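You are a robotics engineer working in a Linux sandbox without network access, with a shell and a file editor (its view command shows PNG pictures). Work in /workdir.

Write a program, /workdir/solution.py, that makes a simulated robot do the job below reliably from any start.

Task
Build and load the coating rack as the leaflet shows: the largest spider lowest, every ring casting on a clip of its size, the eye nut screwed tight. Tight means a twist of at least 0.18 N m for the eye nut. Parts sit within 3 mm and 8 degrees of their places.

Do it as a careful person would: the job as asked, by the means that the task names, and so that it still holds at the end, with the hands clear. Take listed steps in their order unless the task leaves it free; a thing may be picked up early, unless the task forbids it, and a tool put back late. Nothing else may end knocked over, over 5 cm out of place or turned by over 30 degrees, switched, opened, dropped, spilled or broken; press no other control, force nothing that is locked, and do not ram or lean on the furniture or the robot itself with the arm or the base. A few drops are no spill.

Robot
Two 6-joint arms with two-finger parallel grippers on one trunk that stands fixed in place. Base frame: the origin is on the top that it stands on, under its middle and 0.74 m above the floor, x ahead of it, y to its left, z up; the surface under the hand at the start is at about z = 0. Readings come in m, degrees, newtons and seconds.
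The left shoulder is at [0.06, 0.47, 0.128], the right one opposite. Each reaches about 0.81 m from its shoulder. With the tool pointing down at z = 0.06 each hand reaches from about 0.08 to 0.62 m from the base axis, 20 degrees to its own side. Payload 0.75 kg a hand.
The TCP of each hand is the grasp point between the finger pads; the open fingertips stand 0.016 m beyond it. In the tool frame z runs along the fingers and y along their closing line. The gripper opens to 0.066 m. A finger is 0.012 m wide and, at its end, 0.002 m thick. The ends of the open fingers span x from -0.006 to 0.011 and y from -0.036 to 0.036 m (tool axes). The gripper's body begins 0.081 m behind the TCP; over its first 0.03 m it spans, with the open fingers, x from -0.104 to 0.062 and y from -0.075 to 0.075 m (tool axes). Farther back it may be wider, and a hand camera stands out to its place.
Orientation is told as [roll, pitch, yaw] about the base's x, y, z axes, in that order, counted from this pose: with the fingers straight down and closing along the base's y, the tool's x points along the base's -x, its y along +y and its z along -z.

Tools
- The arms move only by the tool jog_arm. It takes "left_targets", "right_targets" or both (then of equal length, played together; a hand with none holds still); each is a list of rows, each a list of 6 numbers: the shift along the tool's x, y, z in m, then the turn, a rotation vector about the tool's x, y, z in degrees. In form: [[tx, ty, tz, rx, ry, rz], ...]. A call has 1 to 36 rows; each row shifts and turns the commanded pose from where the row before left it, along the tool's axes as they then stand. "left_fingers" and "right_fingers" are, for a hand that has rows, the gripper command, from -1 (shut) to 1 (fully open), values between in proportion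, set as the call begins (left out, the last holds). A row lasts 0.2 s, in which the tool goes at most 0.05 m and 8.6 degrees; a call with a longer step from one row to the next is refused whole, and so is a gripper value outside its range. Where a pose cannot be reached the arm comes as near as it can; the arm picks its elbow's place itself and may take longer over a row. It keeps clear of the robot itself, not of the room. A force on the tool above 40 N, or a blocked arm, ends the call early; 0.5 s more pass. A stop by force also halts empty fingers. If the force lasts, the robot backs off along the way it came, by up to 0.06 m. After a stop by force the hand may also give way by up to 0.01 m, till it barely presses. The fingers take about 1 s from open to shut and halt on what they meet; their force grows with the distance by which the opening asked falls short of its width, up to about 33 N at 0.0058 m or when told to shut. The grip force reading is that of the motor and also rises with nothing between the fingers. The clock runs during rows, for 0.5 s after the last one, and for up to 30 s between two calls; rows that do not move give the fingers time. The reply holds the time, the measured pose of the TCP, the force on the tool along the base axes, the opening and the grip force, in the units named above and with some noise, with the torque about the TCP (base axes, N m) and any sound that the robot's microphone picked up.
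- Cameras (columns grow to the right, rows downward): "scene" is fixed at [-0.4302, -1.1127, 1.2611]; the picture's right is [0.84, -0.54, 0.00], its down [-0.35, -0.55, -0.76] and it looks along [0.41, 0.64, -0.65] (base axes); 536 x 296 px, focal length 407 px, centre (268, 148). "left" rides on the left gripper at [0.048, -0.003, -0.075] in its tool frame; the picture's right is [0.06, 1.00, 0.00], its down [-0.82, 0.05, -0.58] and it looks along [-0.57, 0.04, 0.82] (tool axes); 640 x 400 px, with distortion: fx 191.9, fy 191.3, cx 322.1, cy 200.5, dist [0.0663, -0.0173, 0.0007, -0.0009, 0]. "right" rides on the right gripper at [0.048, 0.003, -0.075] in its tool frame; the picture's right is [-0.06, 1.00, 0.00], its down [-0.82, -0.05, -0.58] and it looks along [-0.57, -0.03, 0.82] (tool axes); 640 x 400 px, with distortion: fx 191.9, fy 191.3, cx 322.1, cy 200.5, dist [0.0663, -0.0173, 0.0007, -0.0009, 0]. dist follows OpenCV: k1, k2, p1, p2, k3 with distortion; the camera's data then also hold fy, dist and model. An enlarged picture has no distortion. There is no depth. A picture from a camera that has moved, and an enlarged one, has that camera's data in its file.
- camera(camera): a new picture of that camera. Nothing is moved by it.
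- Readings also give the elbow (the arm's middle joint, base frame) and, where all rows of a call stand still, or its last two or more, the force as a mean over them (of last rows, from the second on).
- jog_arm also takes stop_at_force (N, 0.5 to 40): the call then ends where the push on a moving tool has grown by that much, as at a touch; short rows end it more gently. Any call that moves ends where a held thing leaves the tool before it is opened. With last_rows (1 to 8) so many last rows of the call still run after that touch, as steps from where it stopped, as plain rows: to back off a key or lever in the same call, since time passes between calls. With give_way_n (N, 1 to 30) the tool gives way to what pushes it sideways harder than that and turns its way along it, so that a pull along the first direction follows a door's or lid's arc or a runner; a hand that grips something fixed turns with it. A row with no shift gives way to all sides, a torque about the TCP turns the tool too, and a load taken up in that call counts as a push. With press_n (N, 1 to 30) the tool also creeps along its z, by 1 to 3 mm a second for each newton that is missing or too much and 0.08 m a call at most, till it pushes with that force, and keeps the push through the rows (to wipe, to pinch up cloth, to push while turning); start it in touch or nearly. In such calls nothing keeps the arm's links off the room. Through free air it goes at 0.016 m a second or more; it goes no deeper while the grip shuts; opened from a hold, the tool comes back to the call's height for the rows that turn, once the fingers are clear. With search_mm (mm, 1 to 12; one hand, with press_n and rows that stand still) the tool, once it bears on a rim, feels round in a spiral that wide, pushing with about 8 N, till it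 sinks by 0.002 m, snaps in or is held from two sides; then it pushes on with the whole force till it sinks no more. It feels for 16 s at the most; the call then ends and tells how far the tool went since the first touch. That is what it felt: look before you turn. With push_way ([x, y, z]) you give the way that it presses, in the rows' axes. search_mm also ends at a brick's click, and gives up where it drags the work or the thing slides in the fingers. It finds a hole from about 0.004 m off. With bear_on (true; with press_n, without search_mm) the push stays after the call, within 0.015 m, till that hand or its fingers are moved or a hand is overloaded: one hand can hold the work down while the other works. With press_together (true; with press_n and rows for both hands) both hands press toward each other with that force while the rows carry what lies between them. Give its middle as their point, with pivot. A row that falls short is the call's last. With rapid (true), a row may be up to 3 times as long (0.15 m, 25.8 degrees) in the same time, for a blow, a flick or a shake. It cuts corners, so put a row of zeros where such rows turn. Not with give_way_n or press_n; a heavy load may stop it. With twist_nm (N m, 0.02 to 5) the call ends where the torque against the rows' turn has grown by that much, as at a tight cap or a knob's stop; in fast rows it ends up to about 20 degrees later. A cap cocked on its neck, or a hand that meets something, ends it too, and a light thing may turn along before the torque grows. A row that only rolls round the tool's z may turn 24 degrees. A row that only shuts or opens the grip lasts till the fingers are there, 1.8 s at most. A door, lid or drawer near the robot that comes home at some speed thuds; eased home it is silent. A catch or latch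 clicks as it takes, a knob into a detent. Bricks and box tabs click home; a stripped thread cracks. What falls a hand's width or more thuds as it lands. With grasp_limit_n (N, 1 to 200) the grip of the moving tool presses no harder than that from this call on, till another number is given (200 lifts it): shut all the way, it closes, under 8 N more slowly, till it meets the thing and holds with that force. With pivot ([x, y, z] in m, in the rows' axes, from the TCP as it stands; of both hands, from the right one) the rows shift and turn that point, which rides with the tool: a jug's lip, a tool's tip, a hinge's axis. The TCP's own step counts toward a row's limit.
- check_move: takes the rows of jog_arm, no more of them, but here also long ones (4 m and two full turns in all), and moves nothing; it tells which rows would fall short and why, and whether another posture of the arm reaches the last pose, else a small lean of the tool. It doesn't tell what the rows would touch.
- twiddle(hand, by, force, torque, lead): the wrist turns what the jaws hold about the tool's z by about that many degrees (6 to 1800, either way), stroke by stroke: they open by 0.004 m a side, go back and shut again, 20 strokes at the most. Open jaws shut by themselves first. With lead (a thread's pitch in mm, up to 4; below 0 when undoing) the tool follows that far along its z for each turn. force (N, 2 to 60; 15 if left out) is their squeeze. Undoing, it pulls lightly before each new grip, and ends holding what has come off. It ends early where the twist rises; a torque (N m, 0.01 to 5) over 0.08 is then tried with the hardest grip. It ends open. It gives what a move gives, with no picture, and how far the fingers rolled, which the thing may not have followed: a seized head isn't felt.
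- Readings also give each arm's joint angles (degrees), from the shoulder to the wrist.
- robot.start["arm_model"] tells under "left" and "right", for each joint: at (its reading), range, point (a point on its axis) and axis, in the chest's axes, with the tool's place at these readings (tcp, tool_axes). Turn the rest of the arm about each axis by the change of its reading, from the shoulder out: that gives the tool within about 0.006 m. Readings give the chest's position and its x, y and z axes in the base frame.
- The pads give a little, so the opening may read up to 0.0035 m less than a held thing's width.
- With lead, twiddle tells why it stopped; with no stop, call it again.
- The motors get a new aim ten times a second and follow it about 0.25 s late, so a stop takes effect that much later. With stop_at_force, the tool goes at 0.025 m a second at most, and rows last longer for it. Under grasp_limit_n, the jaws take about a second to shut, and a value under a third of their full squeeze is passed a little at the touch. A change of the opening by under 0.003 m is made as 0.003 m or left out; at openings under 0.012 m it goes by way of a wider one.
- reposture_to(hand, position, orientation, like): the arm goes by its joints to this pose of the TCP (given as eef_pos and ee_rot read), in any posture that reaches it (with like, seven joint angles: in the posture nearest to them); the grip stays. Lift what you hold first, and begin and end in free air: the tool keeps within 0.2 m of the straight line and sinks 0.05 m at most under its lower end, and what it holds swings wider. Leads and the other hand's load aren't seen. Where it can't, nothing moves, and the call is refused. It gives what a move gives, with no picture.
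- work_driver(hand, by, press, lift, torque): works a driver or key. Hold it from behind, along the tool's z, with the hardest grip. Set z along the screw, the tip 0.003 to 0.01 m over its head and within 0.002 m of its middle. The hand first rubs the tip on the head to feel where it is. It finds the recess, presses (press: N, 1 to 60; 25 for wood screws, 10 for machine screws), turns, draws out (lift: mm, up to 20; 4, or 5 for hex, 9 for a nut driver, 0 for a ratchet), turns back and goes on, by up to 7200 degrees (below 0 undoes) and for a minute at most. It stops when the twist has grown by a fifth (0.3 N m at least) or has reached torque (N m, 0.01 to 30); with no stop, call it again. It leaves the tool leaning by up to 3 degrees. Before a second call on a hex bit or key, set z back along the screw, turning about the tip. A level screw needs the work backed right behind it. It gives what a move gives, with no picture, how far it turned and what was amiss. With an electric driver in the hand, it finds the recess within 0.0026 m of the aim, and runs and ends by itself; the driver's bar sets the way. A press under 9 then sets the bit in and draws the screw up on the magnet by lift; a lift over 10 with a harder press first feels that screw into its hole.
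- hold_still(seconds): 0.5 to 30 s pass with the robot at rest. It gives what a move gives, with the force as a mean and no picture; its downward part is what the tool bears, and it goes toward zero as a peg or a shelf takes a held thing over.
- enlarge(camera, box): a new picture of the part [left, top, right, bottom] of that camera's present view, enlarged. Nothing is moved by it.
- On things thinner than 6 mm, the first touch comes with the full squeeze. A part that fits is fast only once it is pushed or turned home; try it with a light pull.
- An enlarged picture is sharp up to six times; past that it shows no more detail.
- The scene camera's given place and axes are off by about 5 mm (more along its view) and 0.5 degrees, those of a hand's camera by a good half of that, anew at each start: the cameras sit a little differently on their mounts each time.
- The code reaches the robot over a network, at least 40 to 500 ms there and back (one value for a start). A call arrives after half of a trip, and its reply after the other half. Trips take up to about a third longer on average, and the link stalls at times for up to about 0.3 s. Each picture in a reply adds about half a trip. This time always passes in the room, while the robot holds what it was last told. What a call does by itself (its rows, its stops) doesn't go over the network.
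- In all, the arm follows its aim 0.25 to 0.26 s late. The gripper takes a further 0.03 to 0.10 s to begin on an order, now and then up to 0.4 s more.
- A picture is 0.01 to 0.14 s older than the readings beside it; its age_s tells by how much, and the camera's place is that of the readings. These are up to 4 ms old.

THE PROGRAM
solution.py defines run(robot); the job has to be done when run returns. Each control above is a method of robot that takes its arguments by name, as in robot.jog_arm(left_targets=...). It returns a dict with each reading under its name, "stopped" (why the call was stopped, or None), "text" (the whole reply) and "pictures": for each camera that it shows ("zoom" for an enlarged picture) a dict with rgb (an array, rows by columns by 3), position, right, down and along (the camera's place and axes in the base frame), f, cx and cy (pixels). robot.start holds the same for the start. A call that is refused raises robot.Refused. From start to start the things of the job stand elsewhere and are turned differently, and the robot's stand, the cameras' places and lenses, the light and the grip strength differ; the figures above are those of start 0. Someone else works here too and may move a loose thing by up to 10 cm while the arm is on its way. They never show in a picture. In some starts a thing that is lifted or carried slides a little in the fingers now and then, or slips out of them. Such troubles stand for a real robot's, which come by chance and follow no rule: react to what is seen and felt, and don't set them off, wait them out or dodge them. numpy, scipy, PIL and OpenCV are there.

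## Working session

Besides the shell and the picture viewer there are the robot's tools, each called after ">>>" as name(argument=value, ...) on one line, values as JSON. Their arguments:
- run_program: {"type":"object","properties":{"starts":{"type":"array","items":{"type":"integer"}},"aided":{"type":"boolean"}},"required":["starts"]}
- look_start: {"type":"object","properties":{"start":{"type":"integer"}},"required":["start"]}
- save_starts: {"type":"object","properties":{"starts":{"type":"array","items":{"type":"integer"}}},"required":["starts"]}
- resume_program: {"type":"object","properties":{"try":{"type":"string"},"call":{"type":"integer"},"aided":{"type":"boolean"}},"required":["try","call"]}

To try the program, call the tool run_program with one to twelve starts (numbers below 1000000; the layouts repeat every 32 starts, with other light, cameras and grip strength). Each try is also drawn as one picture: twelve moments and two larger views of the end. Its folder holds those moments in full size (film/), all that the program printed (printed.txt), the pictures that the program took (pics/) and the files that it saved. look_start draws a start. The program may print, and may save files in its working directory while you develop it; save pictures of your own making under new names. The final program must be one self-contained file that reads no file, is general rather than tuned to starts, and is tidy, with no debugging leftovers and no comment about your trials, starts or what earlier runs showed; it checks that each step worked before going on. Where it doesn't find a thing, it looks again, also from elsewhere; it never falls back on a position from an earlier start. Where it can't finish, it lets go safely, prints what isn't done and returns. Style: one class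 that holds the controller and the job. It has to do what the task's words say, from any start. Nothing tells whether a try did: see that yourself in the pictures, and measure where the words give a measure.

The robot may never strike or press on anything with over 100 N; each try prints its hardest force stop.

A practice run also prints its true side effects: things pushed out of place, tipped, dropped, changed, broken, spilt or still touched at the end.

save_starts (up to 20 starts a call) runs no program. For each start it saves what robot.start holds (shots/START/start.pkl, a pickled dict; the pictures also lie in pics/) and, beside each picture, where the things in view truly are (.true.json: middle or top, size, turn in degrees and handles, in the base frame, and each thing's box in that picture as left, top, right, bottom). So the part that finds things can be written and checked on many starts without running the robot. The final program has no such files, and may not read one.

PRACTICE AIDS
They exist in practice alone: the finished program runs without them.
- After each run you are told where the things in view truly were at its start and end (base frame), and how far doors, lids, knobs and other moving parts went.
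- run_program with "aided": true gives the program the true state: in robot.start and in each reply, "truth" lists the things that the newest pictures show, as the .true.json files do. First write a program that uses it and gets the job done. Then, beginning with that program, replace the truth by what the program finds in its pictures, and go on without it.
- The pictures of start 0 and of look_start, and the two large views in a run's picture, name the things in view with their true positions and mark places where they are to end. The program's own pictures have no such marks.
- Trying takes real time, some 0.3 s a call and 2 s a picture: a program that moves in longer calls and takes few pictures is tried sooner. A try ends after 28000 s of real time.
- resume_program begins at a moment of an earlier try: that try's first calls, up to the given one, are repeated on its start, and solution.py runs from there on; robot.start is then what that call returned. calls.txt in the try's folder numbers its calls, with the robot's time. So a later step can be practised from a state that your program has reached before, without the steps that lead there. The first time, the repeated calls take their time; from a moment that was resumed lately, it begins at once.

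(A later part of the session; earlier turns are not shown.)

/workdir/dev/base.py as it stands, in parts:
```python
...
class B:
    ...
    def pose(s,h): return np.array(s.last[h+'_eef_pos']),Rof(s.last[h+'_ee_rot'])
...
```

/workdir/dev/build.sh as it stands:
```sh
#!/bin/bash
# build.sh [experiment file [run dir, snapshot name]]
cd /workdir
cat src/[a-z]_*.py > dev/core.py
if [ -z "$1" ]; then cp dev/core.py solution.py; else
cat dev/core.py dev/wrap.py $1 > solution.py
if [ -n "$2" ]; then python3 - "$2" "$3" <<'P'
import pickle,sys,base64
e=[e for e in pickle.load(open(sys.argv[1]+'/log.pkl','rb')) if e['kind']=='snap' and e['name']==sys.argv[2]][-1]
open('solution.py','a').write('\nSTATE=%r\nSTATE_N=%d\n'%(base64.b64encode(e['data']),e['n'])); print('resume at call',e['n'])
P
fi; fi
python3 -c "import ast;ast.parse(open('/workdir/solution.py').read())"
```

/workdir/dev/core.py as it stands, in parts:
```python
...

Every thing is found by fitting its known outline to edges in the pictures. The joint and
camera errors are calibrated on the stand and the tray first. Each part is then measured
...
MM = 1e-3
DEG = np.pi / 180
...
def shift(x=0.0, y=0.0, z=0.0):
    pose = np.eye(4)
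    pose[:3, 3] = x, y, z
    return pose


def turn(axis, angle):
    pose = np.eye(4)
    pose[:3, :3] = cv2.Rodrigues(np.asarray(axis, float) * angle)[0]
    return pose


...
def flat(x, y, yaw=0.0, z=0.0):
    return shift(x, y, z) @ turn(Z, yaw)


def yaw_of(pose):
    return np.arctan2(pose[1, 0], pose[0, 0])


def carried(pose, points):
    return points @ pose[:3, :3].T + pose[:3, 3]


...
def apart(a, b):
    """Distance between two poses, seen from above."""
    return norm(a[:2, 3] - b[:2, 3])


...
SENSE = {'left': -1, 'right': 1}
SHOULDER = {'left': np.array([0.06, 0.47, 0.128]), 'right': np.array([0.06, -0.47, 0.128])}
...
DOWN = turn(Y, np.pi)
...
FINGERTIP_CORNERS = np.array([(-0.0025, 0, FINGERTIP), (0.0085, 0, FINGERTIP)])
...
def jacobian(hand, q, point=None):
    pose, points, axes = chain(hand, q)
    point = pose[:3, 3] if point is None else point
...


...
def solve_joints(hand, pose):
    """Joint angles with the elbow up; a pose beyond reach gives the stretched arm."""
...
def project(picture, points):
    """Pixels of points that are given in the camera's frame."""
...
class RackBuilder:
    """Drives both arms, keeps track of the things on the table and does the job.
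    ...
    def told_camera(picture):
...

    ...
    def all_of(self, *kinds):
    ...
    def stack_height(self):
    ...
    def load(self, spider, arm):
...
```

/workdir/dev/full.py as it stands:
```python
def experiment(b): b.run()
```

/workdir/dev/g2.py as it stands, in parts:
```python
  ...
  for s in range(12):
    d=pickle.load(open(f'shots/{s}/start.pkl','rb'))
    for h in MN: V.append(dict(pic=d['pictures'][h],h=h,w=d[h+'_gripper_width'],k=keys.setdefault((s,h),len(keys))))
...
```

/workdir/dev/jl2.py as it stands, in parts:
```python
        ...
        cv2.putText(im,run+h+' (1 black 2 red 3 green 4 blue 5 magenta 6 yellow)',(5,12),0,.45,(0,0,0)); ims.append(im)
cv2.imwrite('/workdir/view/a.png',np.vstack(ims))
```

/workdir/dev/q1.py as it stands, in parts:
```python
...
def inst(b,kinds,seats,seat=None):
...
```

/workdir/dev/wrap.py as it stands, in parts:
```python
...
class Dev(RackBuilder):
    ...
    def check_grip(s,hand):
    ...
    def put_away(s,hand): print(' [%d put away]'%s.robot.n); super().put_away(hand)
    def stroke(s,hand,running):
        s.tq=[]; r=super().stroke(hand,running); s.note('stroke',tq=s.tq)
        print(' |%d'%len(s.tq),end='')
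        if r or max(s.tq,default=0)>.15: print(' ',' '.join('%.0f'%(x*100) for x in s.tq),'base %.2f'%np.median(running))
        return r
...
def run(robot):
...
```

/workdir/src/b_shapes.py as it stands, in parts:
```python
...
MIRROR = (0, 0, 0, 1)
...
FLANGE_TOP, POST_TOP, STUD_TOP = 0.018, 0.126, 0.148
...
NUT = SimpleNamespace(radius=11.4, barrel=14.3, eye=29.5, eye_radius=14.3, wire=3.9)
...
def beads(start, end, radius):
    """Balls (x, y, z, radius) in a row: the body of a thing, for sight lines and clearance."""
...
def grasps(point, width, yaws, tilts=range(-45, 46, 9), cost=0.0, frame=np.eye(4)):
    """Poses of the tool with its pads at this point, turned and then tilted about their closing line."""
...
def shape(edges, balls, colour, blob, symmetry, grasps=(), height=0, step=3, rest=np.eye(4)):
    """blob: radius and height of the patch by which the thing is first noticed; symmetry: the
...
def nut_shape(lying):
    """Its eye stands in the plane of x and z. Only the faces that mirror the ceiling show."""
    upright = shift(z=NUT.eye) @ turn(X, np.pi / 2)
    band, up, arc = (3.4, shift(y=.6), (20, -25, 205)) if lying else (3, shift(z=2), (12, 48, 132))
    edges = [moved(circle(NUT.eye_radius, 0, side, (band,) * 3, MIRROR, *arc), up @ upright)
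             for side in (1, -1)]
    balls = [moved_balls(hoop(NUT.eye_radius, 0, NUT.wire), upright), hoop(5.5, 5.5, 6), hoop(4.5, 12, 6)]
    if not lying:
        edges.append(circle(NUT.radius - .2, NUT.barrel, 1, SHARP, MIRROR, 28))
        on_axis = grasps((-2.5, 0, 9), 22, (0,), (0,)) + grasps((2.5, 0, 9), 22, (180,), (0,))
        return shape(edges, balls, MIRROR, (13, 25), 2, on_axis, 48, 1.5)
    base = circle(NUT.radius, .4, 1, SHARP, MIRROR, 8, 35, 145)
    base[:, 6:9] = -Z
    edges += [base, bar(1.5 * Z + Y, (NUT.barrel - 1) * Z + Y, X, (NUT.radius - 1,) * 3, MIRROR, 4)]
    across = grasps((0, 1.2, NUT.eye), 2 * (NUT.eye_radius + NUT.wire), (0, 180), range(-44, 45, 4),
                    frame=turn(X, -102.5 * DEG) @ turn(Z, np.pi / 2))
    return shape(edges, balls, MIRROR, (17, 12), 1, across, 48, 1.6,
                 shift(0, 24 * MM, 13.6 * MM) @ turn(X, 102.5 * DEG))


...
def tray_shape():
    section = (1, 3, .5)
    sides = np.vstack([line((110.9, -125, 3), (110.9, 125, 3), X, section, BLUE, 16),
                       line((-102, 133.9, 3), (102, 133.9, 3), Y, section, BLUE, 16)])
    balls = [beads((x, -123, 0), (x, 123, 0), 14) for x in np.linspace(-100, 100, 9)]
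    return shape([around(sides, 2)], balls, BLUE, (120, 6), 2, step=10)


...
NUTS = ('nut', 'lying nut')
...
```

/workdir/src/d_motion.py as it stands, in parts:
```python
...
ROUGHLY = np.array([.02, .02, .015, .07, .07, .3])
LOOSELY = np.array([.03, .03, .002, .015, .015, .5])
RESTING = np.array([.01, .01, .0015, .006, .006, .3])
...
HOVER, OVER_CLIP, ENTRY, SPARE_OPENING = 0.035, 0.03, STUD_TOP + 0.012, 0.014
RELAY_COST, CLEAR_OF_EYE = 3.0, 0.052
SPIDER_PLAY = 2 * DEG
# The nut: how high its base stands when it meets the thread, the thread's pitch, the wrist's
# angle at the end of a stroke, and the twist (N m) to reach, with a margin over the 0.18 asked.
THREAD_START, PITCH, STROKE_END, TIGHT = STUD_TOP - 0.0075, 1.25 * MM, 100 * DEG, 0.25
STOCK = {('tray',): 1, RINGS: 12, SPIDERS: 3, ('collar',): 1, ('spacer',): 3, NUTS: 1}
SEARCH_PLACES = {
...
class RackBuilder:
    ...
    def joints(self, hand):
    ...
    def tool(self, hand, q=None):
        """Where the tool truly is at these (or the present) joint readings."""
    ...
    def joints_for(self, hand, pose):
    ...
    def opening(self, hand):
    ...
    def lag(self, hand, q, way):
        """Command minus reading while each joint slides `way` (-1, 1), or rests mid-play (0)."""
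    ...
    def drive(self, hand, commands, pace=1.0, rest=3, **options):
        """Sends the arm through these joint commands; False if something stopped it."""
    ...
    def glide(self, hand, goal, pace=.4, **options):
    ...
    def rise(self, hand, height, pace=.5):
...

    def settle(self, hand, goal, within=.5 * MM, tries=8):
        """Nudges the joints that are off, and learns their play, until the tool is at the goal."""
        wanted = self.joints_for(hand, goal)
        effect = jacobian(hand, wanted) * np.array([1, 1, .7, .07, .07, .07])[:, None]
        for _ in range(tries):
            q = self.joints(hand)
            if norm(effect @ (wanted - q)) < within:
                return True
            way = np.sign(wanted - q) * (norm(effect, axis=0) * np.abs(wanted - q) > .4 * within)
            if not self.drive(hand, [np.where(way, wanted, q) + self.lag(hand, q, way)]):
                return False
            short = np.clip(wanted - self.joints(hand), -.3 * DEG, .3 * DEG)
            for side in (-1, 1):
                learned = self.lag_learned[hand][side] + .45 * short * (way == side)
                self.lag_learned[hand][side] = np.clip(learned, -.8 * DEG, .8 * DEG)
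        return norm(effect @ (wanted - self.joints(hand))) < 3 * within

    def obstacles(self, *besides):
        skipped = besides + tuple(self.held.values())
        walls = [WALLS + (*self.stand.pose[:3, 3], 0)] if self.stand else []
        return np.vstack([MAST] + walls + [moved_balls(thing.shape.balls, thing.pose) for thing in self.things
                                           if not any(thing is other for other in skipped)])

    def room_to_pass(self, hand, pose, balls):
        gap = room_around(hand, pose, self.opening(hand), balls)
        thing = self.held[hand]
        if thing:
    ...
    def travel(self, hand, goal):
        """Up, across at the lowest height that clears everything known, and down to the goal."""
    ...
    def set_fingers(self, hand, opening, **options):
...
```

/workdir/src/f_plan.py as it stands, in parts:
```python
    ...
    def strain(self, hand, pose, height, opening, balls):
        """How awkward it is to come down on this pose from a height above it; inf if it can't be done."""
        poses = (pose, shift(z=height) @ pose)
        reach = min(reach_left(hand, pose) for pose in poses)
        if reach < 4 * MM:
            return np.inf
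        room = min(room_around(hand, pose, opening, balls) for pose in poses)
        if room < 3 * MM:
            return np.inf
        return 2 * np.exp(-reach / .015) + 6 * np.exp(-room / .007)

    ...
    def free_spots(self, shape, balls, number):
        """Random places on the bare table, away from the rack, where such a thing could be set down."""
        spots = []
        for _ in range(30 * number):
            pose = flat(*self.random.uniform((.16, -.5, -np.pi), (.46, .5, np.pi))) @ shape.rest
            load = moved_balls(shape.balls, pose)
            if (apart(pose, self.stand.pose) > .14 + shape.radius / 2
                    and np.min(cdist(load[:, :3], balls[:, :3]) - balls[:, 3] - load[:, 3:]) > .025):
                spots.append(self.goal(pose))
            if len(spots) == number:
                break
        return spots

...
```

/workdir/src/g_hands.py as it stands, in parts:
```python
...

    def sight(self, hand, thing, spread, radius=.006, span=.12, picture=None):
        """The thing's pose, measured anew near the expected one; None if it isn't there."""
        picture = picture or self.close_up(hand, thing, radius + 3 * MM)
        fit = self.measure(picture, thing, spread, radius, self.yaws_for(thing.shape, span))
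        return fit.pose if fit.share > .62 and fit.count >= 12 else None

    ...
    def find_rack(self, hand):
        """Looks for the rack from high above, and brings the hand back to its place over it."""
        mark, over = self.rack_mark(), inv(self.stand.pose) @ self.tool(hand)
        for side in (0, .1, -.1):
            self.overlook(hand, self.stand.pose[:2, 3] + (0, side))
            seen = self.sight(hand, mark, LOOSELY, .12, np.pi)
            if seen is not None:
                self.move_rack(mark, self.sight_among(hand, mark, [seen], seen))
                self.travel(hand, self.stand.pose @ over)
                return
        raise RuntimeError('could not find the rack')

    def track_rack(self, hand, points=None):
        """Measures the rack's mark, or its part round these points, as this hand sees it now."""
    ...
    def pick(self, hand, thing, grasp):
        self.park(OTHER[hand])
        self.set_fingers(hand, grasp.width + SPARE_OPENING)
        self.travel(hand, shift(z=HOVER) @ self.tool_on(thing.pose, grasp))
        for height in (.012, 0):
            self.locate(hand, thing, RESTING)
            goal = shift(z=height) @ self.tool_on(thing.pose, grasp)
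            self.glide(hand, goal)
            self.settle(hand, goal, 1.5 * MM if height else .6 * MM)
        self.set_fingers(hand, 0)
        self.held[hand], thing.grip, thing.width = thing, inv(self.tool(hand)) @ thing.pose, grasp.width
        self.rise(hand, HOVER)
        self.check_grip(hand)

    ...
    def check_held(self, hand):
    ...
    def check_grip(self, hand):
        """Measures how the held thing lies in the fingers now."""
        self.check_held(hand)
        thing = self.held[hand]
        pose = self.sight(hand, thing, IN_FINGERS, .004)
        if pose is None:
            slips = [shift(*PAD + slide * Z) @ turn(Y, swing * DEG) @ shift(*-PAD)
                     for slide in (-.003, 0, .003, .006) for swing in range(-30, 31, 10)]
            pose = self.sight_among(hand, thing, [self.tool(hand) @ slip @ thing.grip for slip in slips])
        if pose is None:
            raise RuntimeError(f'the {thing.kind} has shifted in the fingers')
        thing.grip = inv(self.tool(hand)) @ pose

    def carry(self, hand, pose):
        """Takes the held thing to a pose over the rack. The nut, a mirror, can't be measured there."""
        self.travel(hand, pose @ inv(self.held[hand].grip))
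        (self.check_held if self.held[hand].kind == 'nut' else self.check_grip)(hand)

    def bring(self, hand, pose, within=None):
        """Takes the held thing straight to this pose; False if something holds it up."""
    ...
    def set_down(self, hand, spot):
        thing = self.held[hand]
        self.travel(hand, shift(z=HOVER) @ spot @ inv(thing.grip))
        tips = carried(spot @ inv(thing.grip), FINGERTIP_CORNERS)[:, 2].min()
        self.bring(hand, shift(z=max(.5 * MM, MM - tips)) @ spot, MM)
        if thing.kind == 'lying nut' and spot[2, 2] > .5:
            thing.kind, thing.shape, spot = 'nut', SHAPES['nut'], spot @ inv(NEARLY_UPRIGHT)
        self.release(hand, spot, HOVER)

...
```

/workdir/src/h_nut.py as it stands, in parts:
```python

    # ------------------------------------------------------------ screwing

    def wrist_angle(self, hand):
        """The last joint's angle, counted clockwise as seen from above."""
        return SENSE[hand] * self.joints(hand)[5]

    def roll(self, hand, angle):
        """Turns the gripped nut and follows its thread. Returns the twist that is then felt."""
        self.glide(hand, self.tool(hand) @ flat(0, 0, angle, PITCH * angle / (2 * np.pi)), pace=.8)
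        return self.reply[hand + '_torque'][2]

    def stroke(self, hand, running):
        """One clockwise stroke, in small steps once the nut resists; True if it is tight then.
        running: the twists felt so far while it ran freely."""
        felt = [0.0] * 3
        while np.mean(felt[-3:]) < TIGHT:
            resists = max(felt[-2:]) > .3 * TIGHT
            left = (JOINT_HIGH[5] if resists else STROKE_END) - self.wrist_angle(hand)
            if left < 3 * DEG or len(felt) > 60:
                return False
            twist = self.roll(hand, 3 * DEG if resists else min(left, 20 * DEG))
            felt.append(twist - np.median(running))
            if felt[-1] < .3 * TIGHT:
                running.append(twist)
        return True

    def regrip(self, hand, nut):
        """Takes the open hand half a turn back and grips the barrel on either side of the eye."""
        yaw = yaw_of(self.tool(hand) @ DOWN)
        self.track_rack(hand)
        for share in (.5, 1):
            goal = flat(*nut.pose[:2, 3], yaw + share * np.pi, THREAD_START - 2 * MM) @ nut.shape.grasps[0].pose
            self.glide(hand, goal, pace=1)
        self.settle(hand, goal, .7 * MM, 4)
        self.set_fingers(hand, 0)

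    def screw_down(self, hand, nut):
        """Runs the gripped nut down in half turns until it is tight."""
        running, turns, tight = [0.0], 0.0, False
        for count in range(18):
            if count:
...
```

View /workdir/start0/pics/000_scene.png

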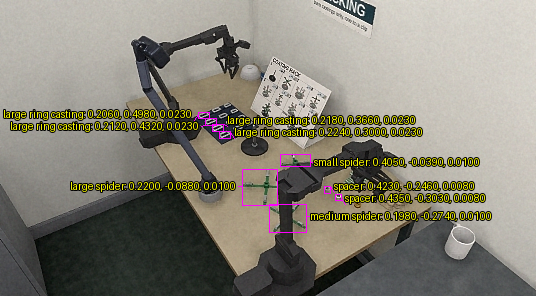

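```bash
cd /workdir && python3 - <<'P'
import pickle,cv2,numpy as np,sys
sys.path.insert(0,'dev')
from core import *
ims=[]
for s in (0,1,2,4,7,11,12,13,20,23,27,31):
    st=pickle.load(open(f'shots/{s}/start.pkl','rb')); p=st['pictures']['scene']
    cam=RackBuilder.told_camera(p)
    x,y=np.meshgrid(np.arange(.9,-.15,-.004),np.arange(1.0,-1.0,-.004),indexing='ij')
    uv=project(p,carried(inv(cam),np.dstack([x,y,0*x])))
    im=cv2.remap(p['rgb'][:,:,::-1].copy(),uv.astype('f4'),None,cv2.INTER_LINEAR)
    f=lambda a,b:(int((1.0-b)/.004),int((.9-a)/.004))
    cv2.rectangle(im,f(.16,.5),f(.46,-.5),(0,0,255),1)
    cv2.putText(im,str(s),(4,14),0,.5,(255,0,255),1); ims.append(im)
cv2.imwrite('view/a.png',np.vstack([np.hstack(ims[i:i+3]) for i in range(0,12,3)]))
P
```

```text
(no output)
```

View /workdir/view/a.png

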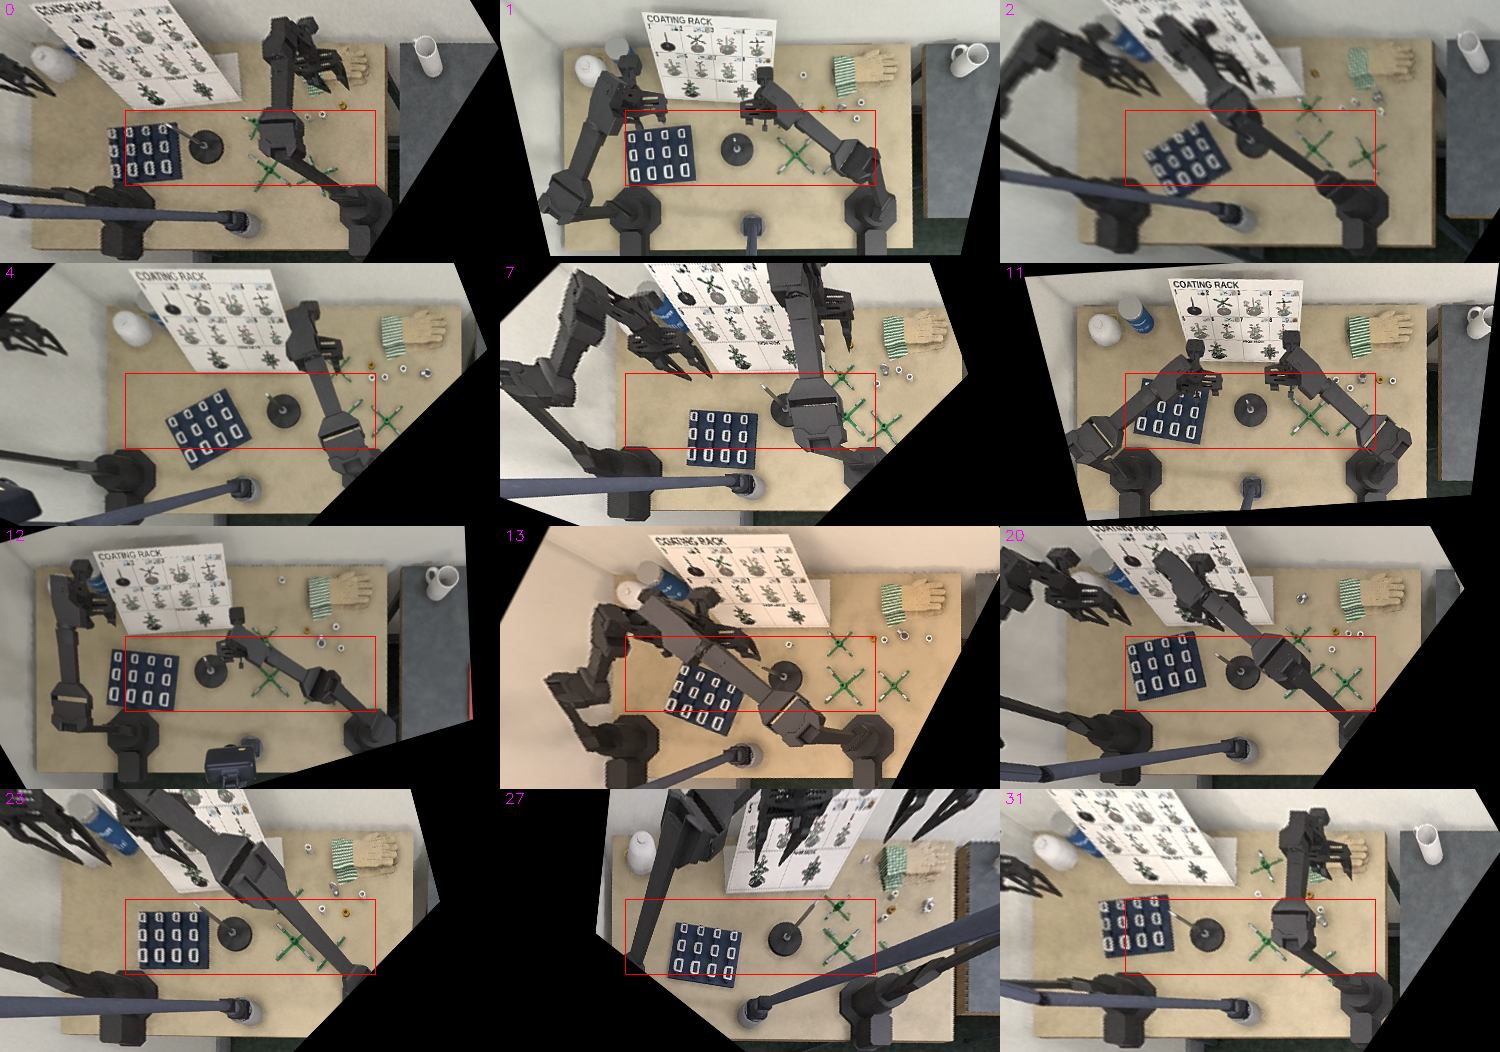

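```bash
cd /workdir && cp -r src dev/src_ctx5 && python3 - <<'P'
import re
def sub(f,a,b,n=1):
    s=open(f).read(); assert s.count(a)>=1,(f,a); open(f,'w').write(s.replace(a,b,n))
# shapes
sub('src/b_shapes.py',"balls = [beads((x, -123, 0), (x, 123, 0), 14) for x in np.linspace(-100, 100, 9)]",
 "balls = [beads((x, -124, 0), (x, 124, 0), 12) for x in np.linspace(-101, 101, 11)]")
sub('src/b_shapes.py',"""    return shape(edges, balls, MIRROR, (17, 12), 1, across, 48, 1.6,
""","""    for roll, tilt in itertools.product(range(-30, 31, 15), range(-140, -85, 13)):
        across += grasps((0, 0, 6), 22, (0, 180), (0,), 2 + (roll / 40) ** 2 + ((tilt + 102) / 40) ** 2,
                         turn(Z, roll * DEG) @ turn(X, tilt * DEG) @ turn(Z, np.pi / 2))
    return shape(edges, balls, MIRROR, (17, 12), 1, across, 48, 1.6,
""")
# motion
sub('src/d_motion.py',"LOOSELY = np.array([.03, .03, .002, .015, .015, .5])","LOOSELY = np.array([.03, .03, .0007, .01, .01, .5])")
sub('src/d_motion.py',"""# The nut: how high its base stands when it meets the thread, the thread's pitch, the wrist's
# angle at the end of a stroke, and the twist (N m) to reach, with a margin over the 0.18 asked.
THREAD_START, PITCH, STROKE_END, TIGHT = STUD_TOP - 0.0075, 1.25 * MM, 100 * DEG, 0.25
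""","""# The nut: how high its base stands when it meets the thread, the thread's pitch, how far the
# wrist turns either way, and the twist (N m) to reach, with a margin over the 0.18 asked.
THREAD_START, PITCH, WRIST_RANGE, TIGHT = STUD_TOP - 0.0075, 1.25 * MM, 160 * DEG, 0.25
ON_EYE = shift(z=0.04) @ DOWN
""")
s=open('src/d_motion.py').read()
a=s.index("    def settle("); b=s.index("    def obstacles(")
s=s[:a]+'''    def settle(self, hand, goal, within=.5 * MM, tries=8):
        """Nudges the joints that are off, and learns their play, until the tool is at the goal."""
        wanted, extra = self.joints_for(hand, goal), np.zeros((3, 6))
        effect = jacobian(hand, wanted) * np.array([1, 1, .7, .07, .07, .07])[:, None]
        damped = np.linalg.solve(effect.T @ effect + .02 ** 2 * np.eye(6), effect.T @ effect)
        for count in range(tries):
            q = self.joints(hand)
            if norm(effect @ (wanted - q)) < within * (1 + count / 8):
                return True
            step = damped @ (wanted - q)
            way = np.sign(step).astype(int) * (norm(effect, axis=0) * np.abs(step) > .4 * within)
            target = q + step * np.abs(way)
            if not self.drive(hand, [target + self.lag(hand, q, way) + extra[way, range(6)]]):
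                return False
            short = np.clip(target - self.joints(hand), -.3 * DEG, .3 * DEG)
            for side in (-1, 1):
                extra[side] += .3 * short * (way == side)
                learned = self.lag_learned[hand][side] + .2 * short * (way == side)
                self.lag_learned[hand][side] = np.clip(learned, -.8 * DEG, .8 * DEG)
        if norm(effect @ (wanted - self.joints(hand))) < 3 * within:
            return True
        self.aim_unsure[hand] = True
        self.lag_learned[hand] /= 2
        return False

'''+s[b:]
open('src/d_motion.py','w').write(s)
# plan
sub('src/f_plan.py',"""        return 2 * np.exp(-reach / .015) + 6 * np.exp(-room / .007)""",
"""        return 2 * np.exp(-reach / .025) + 6 * np.exp(-room / .007)""")
sub('src/f_plan.py',"""            if (apart(pose, self.stand.pose) > .14 + shape.radius / 2
""","""            if (apart(pose, self.stand.pose) > .14 + shape.radius / 2
                    and all(apart(pose, shift(*base)) > .12 + shape.radius for base in SHOULDER.values())
""")
# hands
sub('src/g_hands.py',"""    def sight(self, hand, thing, spread, radius=.006, span=.12, picture=None):""","""    def sight(self, hand, thing, spread, radius=.006, span=.12, picture=None, share=.62):""")
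sub('src/g_hands.py',"return fit.pose if fit.share > .62 and fit.count >= 12 else None","return fit.pose if fit.share > share and fit.count >= 12 else None")
sub('src/g_hands.py',"seen = self.sight(hand, mark, LOOSELY, .12, np.pi)","seen = self.sight(hand, mark, LOOSELY, .12, np.pi, share=.52)")
sub('src/g_hands.py','''        """Measures how the held thing lies in the fingers now."""
        self.check_held(hand)
        thing = self.held[hand]
''','''        """Measures how the held thing lies in the fingers now; the nut mirrors them too much for that."""
        self.check_held(hand)
        thing = self.held[hand]
        if thing.kind in NUTS:
            return
''')
sub('src/g_hands.py','''        """Takes the held thing to a pose over the rack. The nut, a mirror, can't be measured there."""
        self.travel(hand, pose @ inv(self.held[hand].grip))
        (self.check_held if self.held[hand].kind == 'nut' else self.check_grip)(hand)
''','''        self.travel(hand, pose @ inv(self.held[hand].grip))
        self.check_grip(hand)
''')
sub('src/g_hands.py','''        self.set_fingers(hand, 0)
        self.held[hand], thing.grip, thing.width = thing, inv(self.tool(hand)) @ thing.pose, grasp.width
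''','''        self.set_fingers(hand, 0)
        centred = shift(y=(inv(goal) @ self.tool(hand))[1, 3]) @ inv(self.tool(hand)) @ thing.pose
        self.held[hand], thing.grip, thing.width = thing, centred, grasp.width
''')
sub('src/g_hands.py','''        self.travel(hand, shift(z=HOVER) @ spot @ inv(thing.grip))
        tips = carried(spot @ inv(thing.grip), FINGERTIP_CORNERS)[:, 2].min()
        self.bring(hand, shift(z=max(.5 * MM, MM - tips)) @ spot, MM)
''','''        self.carry(hand, shift(z=HOVER) @ spot)
        tips = carried(spot @ inv(thing.grip), FINGERTIP_CORNERS)[:, 2].min()
        low = shift(z=max(.5 * MM, MM - tips)) @ spot
        self.bring(hand, shift(z=7 * MM) @ low, 1.5 * MM)
        self.bring(hand, low)
''')
open('src/h_nut.py','w').write('''
    # ------------------------------------------------------------ screwing

    def wrist_angle(self, hand):
        """The last joint's angle, counted clockwise as seen from above."""
        return SENSE[hand] * self.joints(hand)[5]

    def roll(self, hand, angle, pitch=PITCH):
        """Turns the wrist alone, and follows a thread. Returns the twist that is then felt."""
        shares = np.linspace(0, 1, int(abs(angle) / (7 * DEG)) + 2)[1:]
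        poses = [self.aim[hand] @ flat(0, 0, share * angle, share * pitch * angle / (2 * np.pi))
                 for share in shares]
        self.drive(hand, [solve_joints(hand, pose) for pose in poses], rest=2)
        return self.reply[hand + '_torque'][2]

    def stroke(self, hand, running, step):
        """One clockwise stroke, in small steps once the nut resists; True if it is tight then.
        running: the twists felt so far while it ran freely."""
        felt = [0.0, 0.0]
        while np.mean(felt[-2:]) < TIGHT:
            left = WRIST_RANGE - self.wrist_angle(hand)
            if left < 3 * DEG or len(felt) > 60:
                return False
            twist = self.roll(hand, min(left, 2 * DEG if max(felt[-2:]) > .35 * TIGHT else step))
            felt.append(twist - np.median(running))
            if felt[-1] < .35 * TIGHT:
                running.append(twist)
        return True

    def regrip(self, hand, nut):
        """Takes the open hand half a turn back, grips the eye by its flats and bears down on it."""
        yaw = yaw_of(self.tool(hand) @ DOWN)
        self.track_rack(hand)
        for share in (0, .5, 1):
            goal = flat(*nut.pose[:2, 3], yaw + share * np.pi, nut.pose[2, 3]) @ ON_EYE
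            self.glide(hand, goal, pace=1, rest=0)
        self.settle(hand, goal, .7 * MM, 4)
        self.set_fingers(hand, 0)
        if self.opening(hand) < NUT.wire * MM:
            raise RuntimeError('the eye nut is not on its stud')
        self.glide(hand, shift(z=-2.5 * MM) @ goal)

    def screw_down(self, hand, nut):
        """Runs the gripped nut down in half turns until it is tight."""
        self.roll(hand, -WRIST_RANGE - self.wrist_angle(hand), 0)
        running, turns, tight = [0.0], 0.0, False
        for count in range(14):
            if count:
                self.regrip(hand, nut)
            begun = self.wrist_angle(hand)
            tight = self.stroke(hand, running, (20 if turns < 2 else 8) * DEG)
            turns += (self.wrist_angle(hand) - begun) / (2 * np.pi)
            nut.pose[2, 3] = max(self.stack_height(), THREAD_START - turns * PITCH)
            self.set_fingers(hand, CLEAR_OF_EYE)
            if tight:
                break
        self.rise(hand, .06)
        if not tight:
            raise RuntimeError('the eye nut does not get tight')
        if turns * PITCH < (THREAD_START - self.stack_height()) / 2:
            raise RuntimeError('the eye nut jams before it is down')
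        self.nut_tight = True
''')
sub('dev/wrap.py','''    def stroke(s,hand,running):
        s.tq=[]; r=super().stroke(hand,running)''','''    tq=[]
    def stroke(s,hand,running,step):
        s.tq=[]; r=super().stroke(hand,running,step)''')
P
dev/build.sh dev/full.py; cat dev/n3.py dev/n4.py | head -60; cat dev/x10.py; ls runs | tail
```

```text
from n1 import *
ims=[]
for run,ns in SET:
    b,P,L=builder(run if run[:3]!='013' else '015_start11')
    if run[:3]=='013': L=load(run); P={e['n']:e for e in L if e['kind']=='pic'}
    b.things=[t for t in b.things if t.kind!='nut']
    for n in ns:
        p=picture(P[n]); cam=P[n]['cam']; b.camera=lambda p:cam
        pl=b.blobs(p,SHAPES['lying nut'],0)
        pl=[x for x in pl if not b.explained(p,x)]
        res=[b.identify(p,NUTS,x,0,LOOSELY) for x in pl[:3]]
        sh,t=max(res,key=lambda r:r[0]); f=b.measure(p,t,RESTING)
        print(run,n,len(pl),np.array([r[0] for r in res]),t.kind,b.middle(t)*1e3,round(yaw_of(t.pose)/DEG))
        ims.append(draw(p,f,sc=.6,txt='%s %d %s %.2f'%(run[4:],n,t.kind,sh)))
sheet(ims,4)
from n1 import *
import core
S=[('015_start7',[114,118],(449,-541,88)),('015_start23',[104,110,115],(481,-331,81)),('015_start31',[121,133,143],(364,-300,-66))]
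D=[]
for run,ns,(x,y,a) in S:
    b,P,L=builder(run); b.things=[t for t in b.things if t.kind!='nut']
    for n in ns: D.append((b,picture(P[n]),flat(x*MM,y*MM,a*DEG)))
def make(w,up,R,z,a0,col=MIRROR,hole=0):
    wire, upright = (w,) * 3, shift(z=NUT.eye) @ turn(X, np.pi / 2)
    edges = [moved(circle(NUT.eye_radius, 0, side, wire, MIRROR, 12,a0,180-a0), shift(z=up)@upright) for side in (1, -1)]
    balls = [moved_balls(hoop(NUT.eye_radius, 0, NUT.wire), upright), hoop(5.5, 5.5, 6), hoop(4.5, 12.5, 6)]
    edges.append(circle(R,z, 1, SHARP, col, 24))
    return shape(edges, balls, MIRROR, (13, 25), 2, 2 * NUT.wire, 48, 1.5)
def ev(*a,show=False):
    sh=make(*a); out=[];ims=[]
    for b,p,T in D:
        t=b.new_thing('nut',T); t.shape=sh
        f=b.measure(p,t,LOOSELY,.006,np.linspace(-.3,.3,7)); out.append(f.share*min(1,f.count/len(sh.edges)/.55))
        if show:
            c=cv2.GaussianBlur(p['image'][...,3],(0,0),1); c=np.clip((c-np.median(c))*3+60,0,255).astype('u1')
            uv=f.outline.uv.mean(0).astype(int); im=draw(dict(p,rgb=np.dstack([c]*3)),f,sc=2); u,v=(uv*2*[640/c.shape[1],400/c.shape[0]]).astype(int)
            ims.append(cv2.copyMakeBorder(im,200,200,200,200,0)[v:v+400,u:u+400]); print((f.pose[:3,3]*1e3).round(1),round(yaw_of(f.pose)/DEG),end='; ')
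    if show: sheet(ims,4)
    return np.array(out)
if __name__=='__main__':
    x=[3,1,11.2,15.5,40]; st=[.4,.6,.8,1.5,10]; best=ev(*x).mean()
    for it in range(3):
        for i in range(5):
            for s in (1,-1):
                y=list(x); y[i]+=s*st[i]/(1+it*.5); v=ev(*y).mean()
                if v>best: best,x=v,y
        print(np.array(x),best)
    print(ev(*x,show=True))
def tr(b): print('    truth',len(b.robot.truth),[(t['name'][:8],t.get('centre'),t['yaw'],t['tilt']) for t in b.robot.truth if 'nut' in t['name'] or 'small spi' in t['name'] or 'coll' in t['name']])
def experiment(b):
    h='left'; t=b.held[h]; top=shift(-.0005,-.001)@b.top
    def rep(n): print('  ',n,tw(inv(top)@b.tool(h)@t.grip),'q6 %.1f'%(b.joints(h)[5]/DEG),b.reply[h+'_wrist_force'],b.reply[h+'_torque'],b.opening(h))
    def pic(): b.photograph(h,np.array([carried(b.stand.pose,z*Z) for z in (.14,.16)]),.012); tr(b)
    def roll(deg,**k):
        n=int(abs(deg)/7.5)+1
        b.reply=b.robot.jog_arm(**{h+'_targets':[[0,0,0,0,0,deg/n]]*n+[[0]*6]*3},**k)
        if b.reply['stopped']: b.lose_aim(h); return False
        b.aim[h]=b.aim[h]@turn(Z,deg*DEG); return True
    def series(steps):
        out=[]
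        for d in steps: roll(d); out.append('%.1f:%.2f/%.1f'%(b.joints(h)[5]/DEG,b.reply[h+'_torque'][2],b.opening(h)*1e3))
        print(' '.join(out))
    b.set_fingers(h,0); rep('shut'); pic(); series([3]*8); pic(); series([3]*8); pic(); series([3]*8); pic(); b.set_fingers(h,.05); pic()
    b.snap('barrel')
022_start11
023_start11
024_start11
025_start11
026_start11
027_start11
028_start0
028_start11
028_start2
028_start7
```

```bash
cd /workdir && cat > dev/rest.py <<'P'
def experiment(b):
    n=[sum(t.fitted for t in b.things)]; inst=b.install
    def install(kinds,*a):
        if n[0]>0:
            n[0]-=1; return [t for t in b.all_of(*kinds) if t.fitted][0],None
        return inst(kinds,*a)
    b.__class__=type('R',(Dev,),dict(survey=lambda s:None,install=lambda s,k,*a:install(k,*a)))
    b.run()
P
dev/build.sh dev/rest.py runs/028_start11 19; ls runs/028_start11
```

```text
resume at call 690
calls.txt
film
film.png
log.pkl
pics
printed.txt
solution.py
```

>>> resume_program(try="028_start11", call=690, aided=true)

```text
start 11: the program ran to its end; ended at 1611 s after 187 calls; force stops 0; side effects: none; picture: runs/029_start11/film.png
truly, at the start (base frame, m): spacer middle [0.427, -0.327, 0.008], turned -91.0 degrees; large spider middle [0.285, -0.225, 0.01], turned -45.0 degrees; large ring casting middle [0.255, 0.439, 0.023], turned -10.0 degrees; large ring casting middle [0.243, 0.374, 0.023], turned -10.0 degrees; large ring casting middle [0.232, 0.309, 0.023], turned -10.0 degrees; large ring casting middle [0.221, 0.244, 0.023], turned -10.0 degrees; spacer middle [0.395, -0.383, 0.008], turned -90.0 degrees; medium spider middle [0.27, -0.395, 0.01], turned -45.0 degrees; medium ring casting middle [0.332, 0.426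, 0.023], turned -10.0 degrees; medium ring casting middle [0.32, 0.361, 0.023], turned -10.0 degrees; medium ring casting middle [0.309, 0.296, 0.023], turned -10.0 degrees; medium ring casting middle [0.298, 0.231, 0.023], turned -10.0 degrees; spacer middle [0.422, -0.55, 0.008], turned 75.0 degrees; small spider middle [0.445, -0.205, 0.01], turned -45.0 degrees; small ring casting middle [0.399, 0.414, 0.023], turned -10.0 degrees; small ring casting middle [0.387, 0.349, 0.023], turned -10.0 degrees
truly, at the end (base frame, m): spacer middle [0.303, 0.021, 0.062], turned 51.0 degrees; large spider middle [0.302, 0.021, 0.044], turned -97.0 degrees; large ring casting middle [0.228, 0.029, 0.039], turned 173.0 degrees; large ring casting middle [0.377, 0.014, 0.039], turned -7.0 degrees; large ring casting middle [0.31, 0.095, 0.039], turned 82.0 degrees; large ring casting middle [0.295, -0.054, 0.039], turned -96.0 degrees; spacer middle [0.302, 0.021, 0.098], turned 51.0 degrees; medium spider middle [0.302, 0.021, 0.08], turned -145.0 degrees; medium ring casting middle [0.266, 0.071, 0.075], turned 123.0 degrees; medium ring casting middle [0.352, 0.058, 0.075], turned 35.0 degrees; medium ring casting middle [0.339, -0.029, 0.075], turned -55.0 degrees; medium ring casting middle [0.253, -0.015, 0.075], turned -145.0 degrees; spacer middle [0.302, 0.021, 0.026], turned 121.0 degrees; small spider middle [0.302, 0.021, 0.116], turned -100.0 degrees; small ring casting middle [0.352, 0.014, 0.111], turned -10.0 degrees; small ring casting middle [0.31, 0.07, 0.111], turned 82.0 degrees
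690LN> 708N  |16 |9 |9 |9 [807 rack [-3.3  2.8  0.   0.   0.  -2.2]]
 |23 [841 rack [-1.7  4.   0.   0.   0.  -1. ]]
 |21  5 0 5 1 5 2 10 7 11 12 15 18 19 17 21 23 25 26 26 31 29 base 0.04
The rack is built and loaded, its eye nut tight.
cpu 13 calls 877
```

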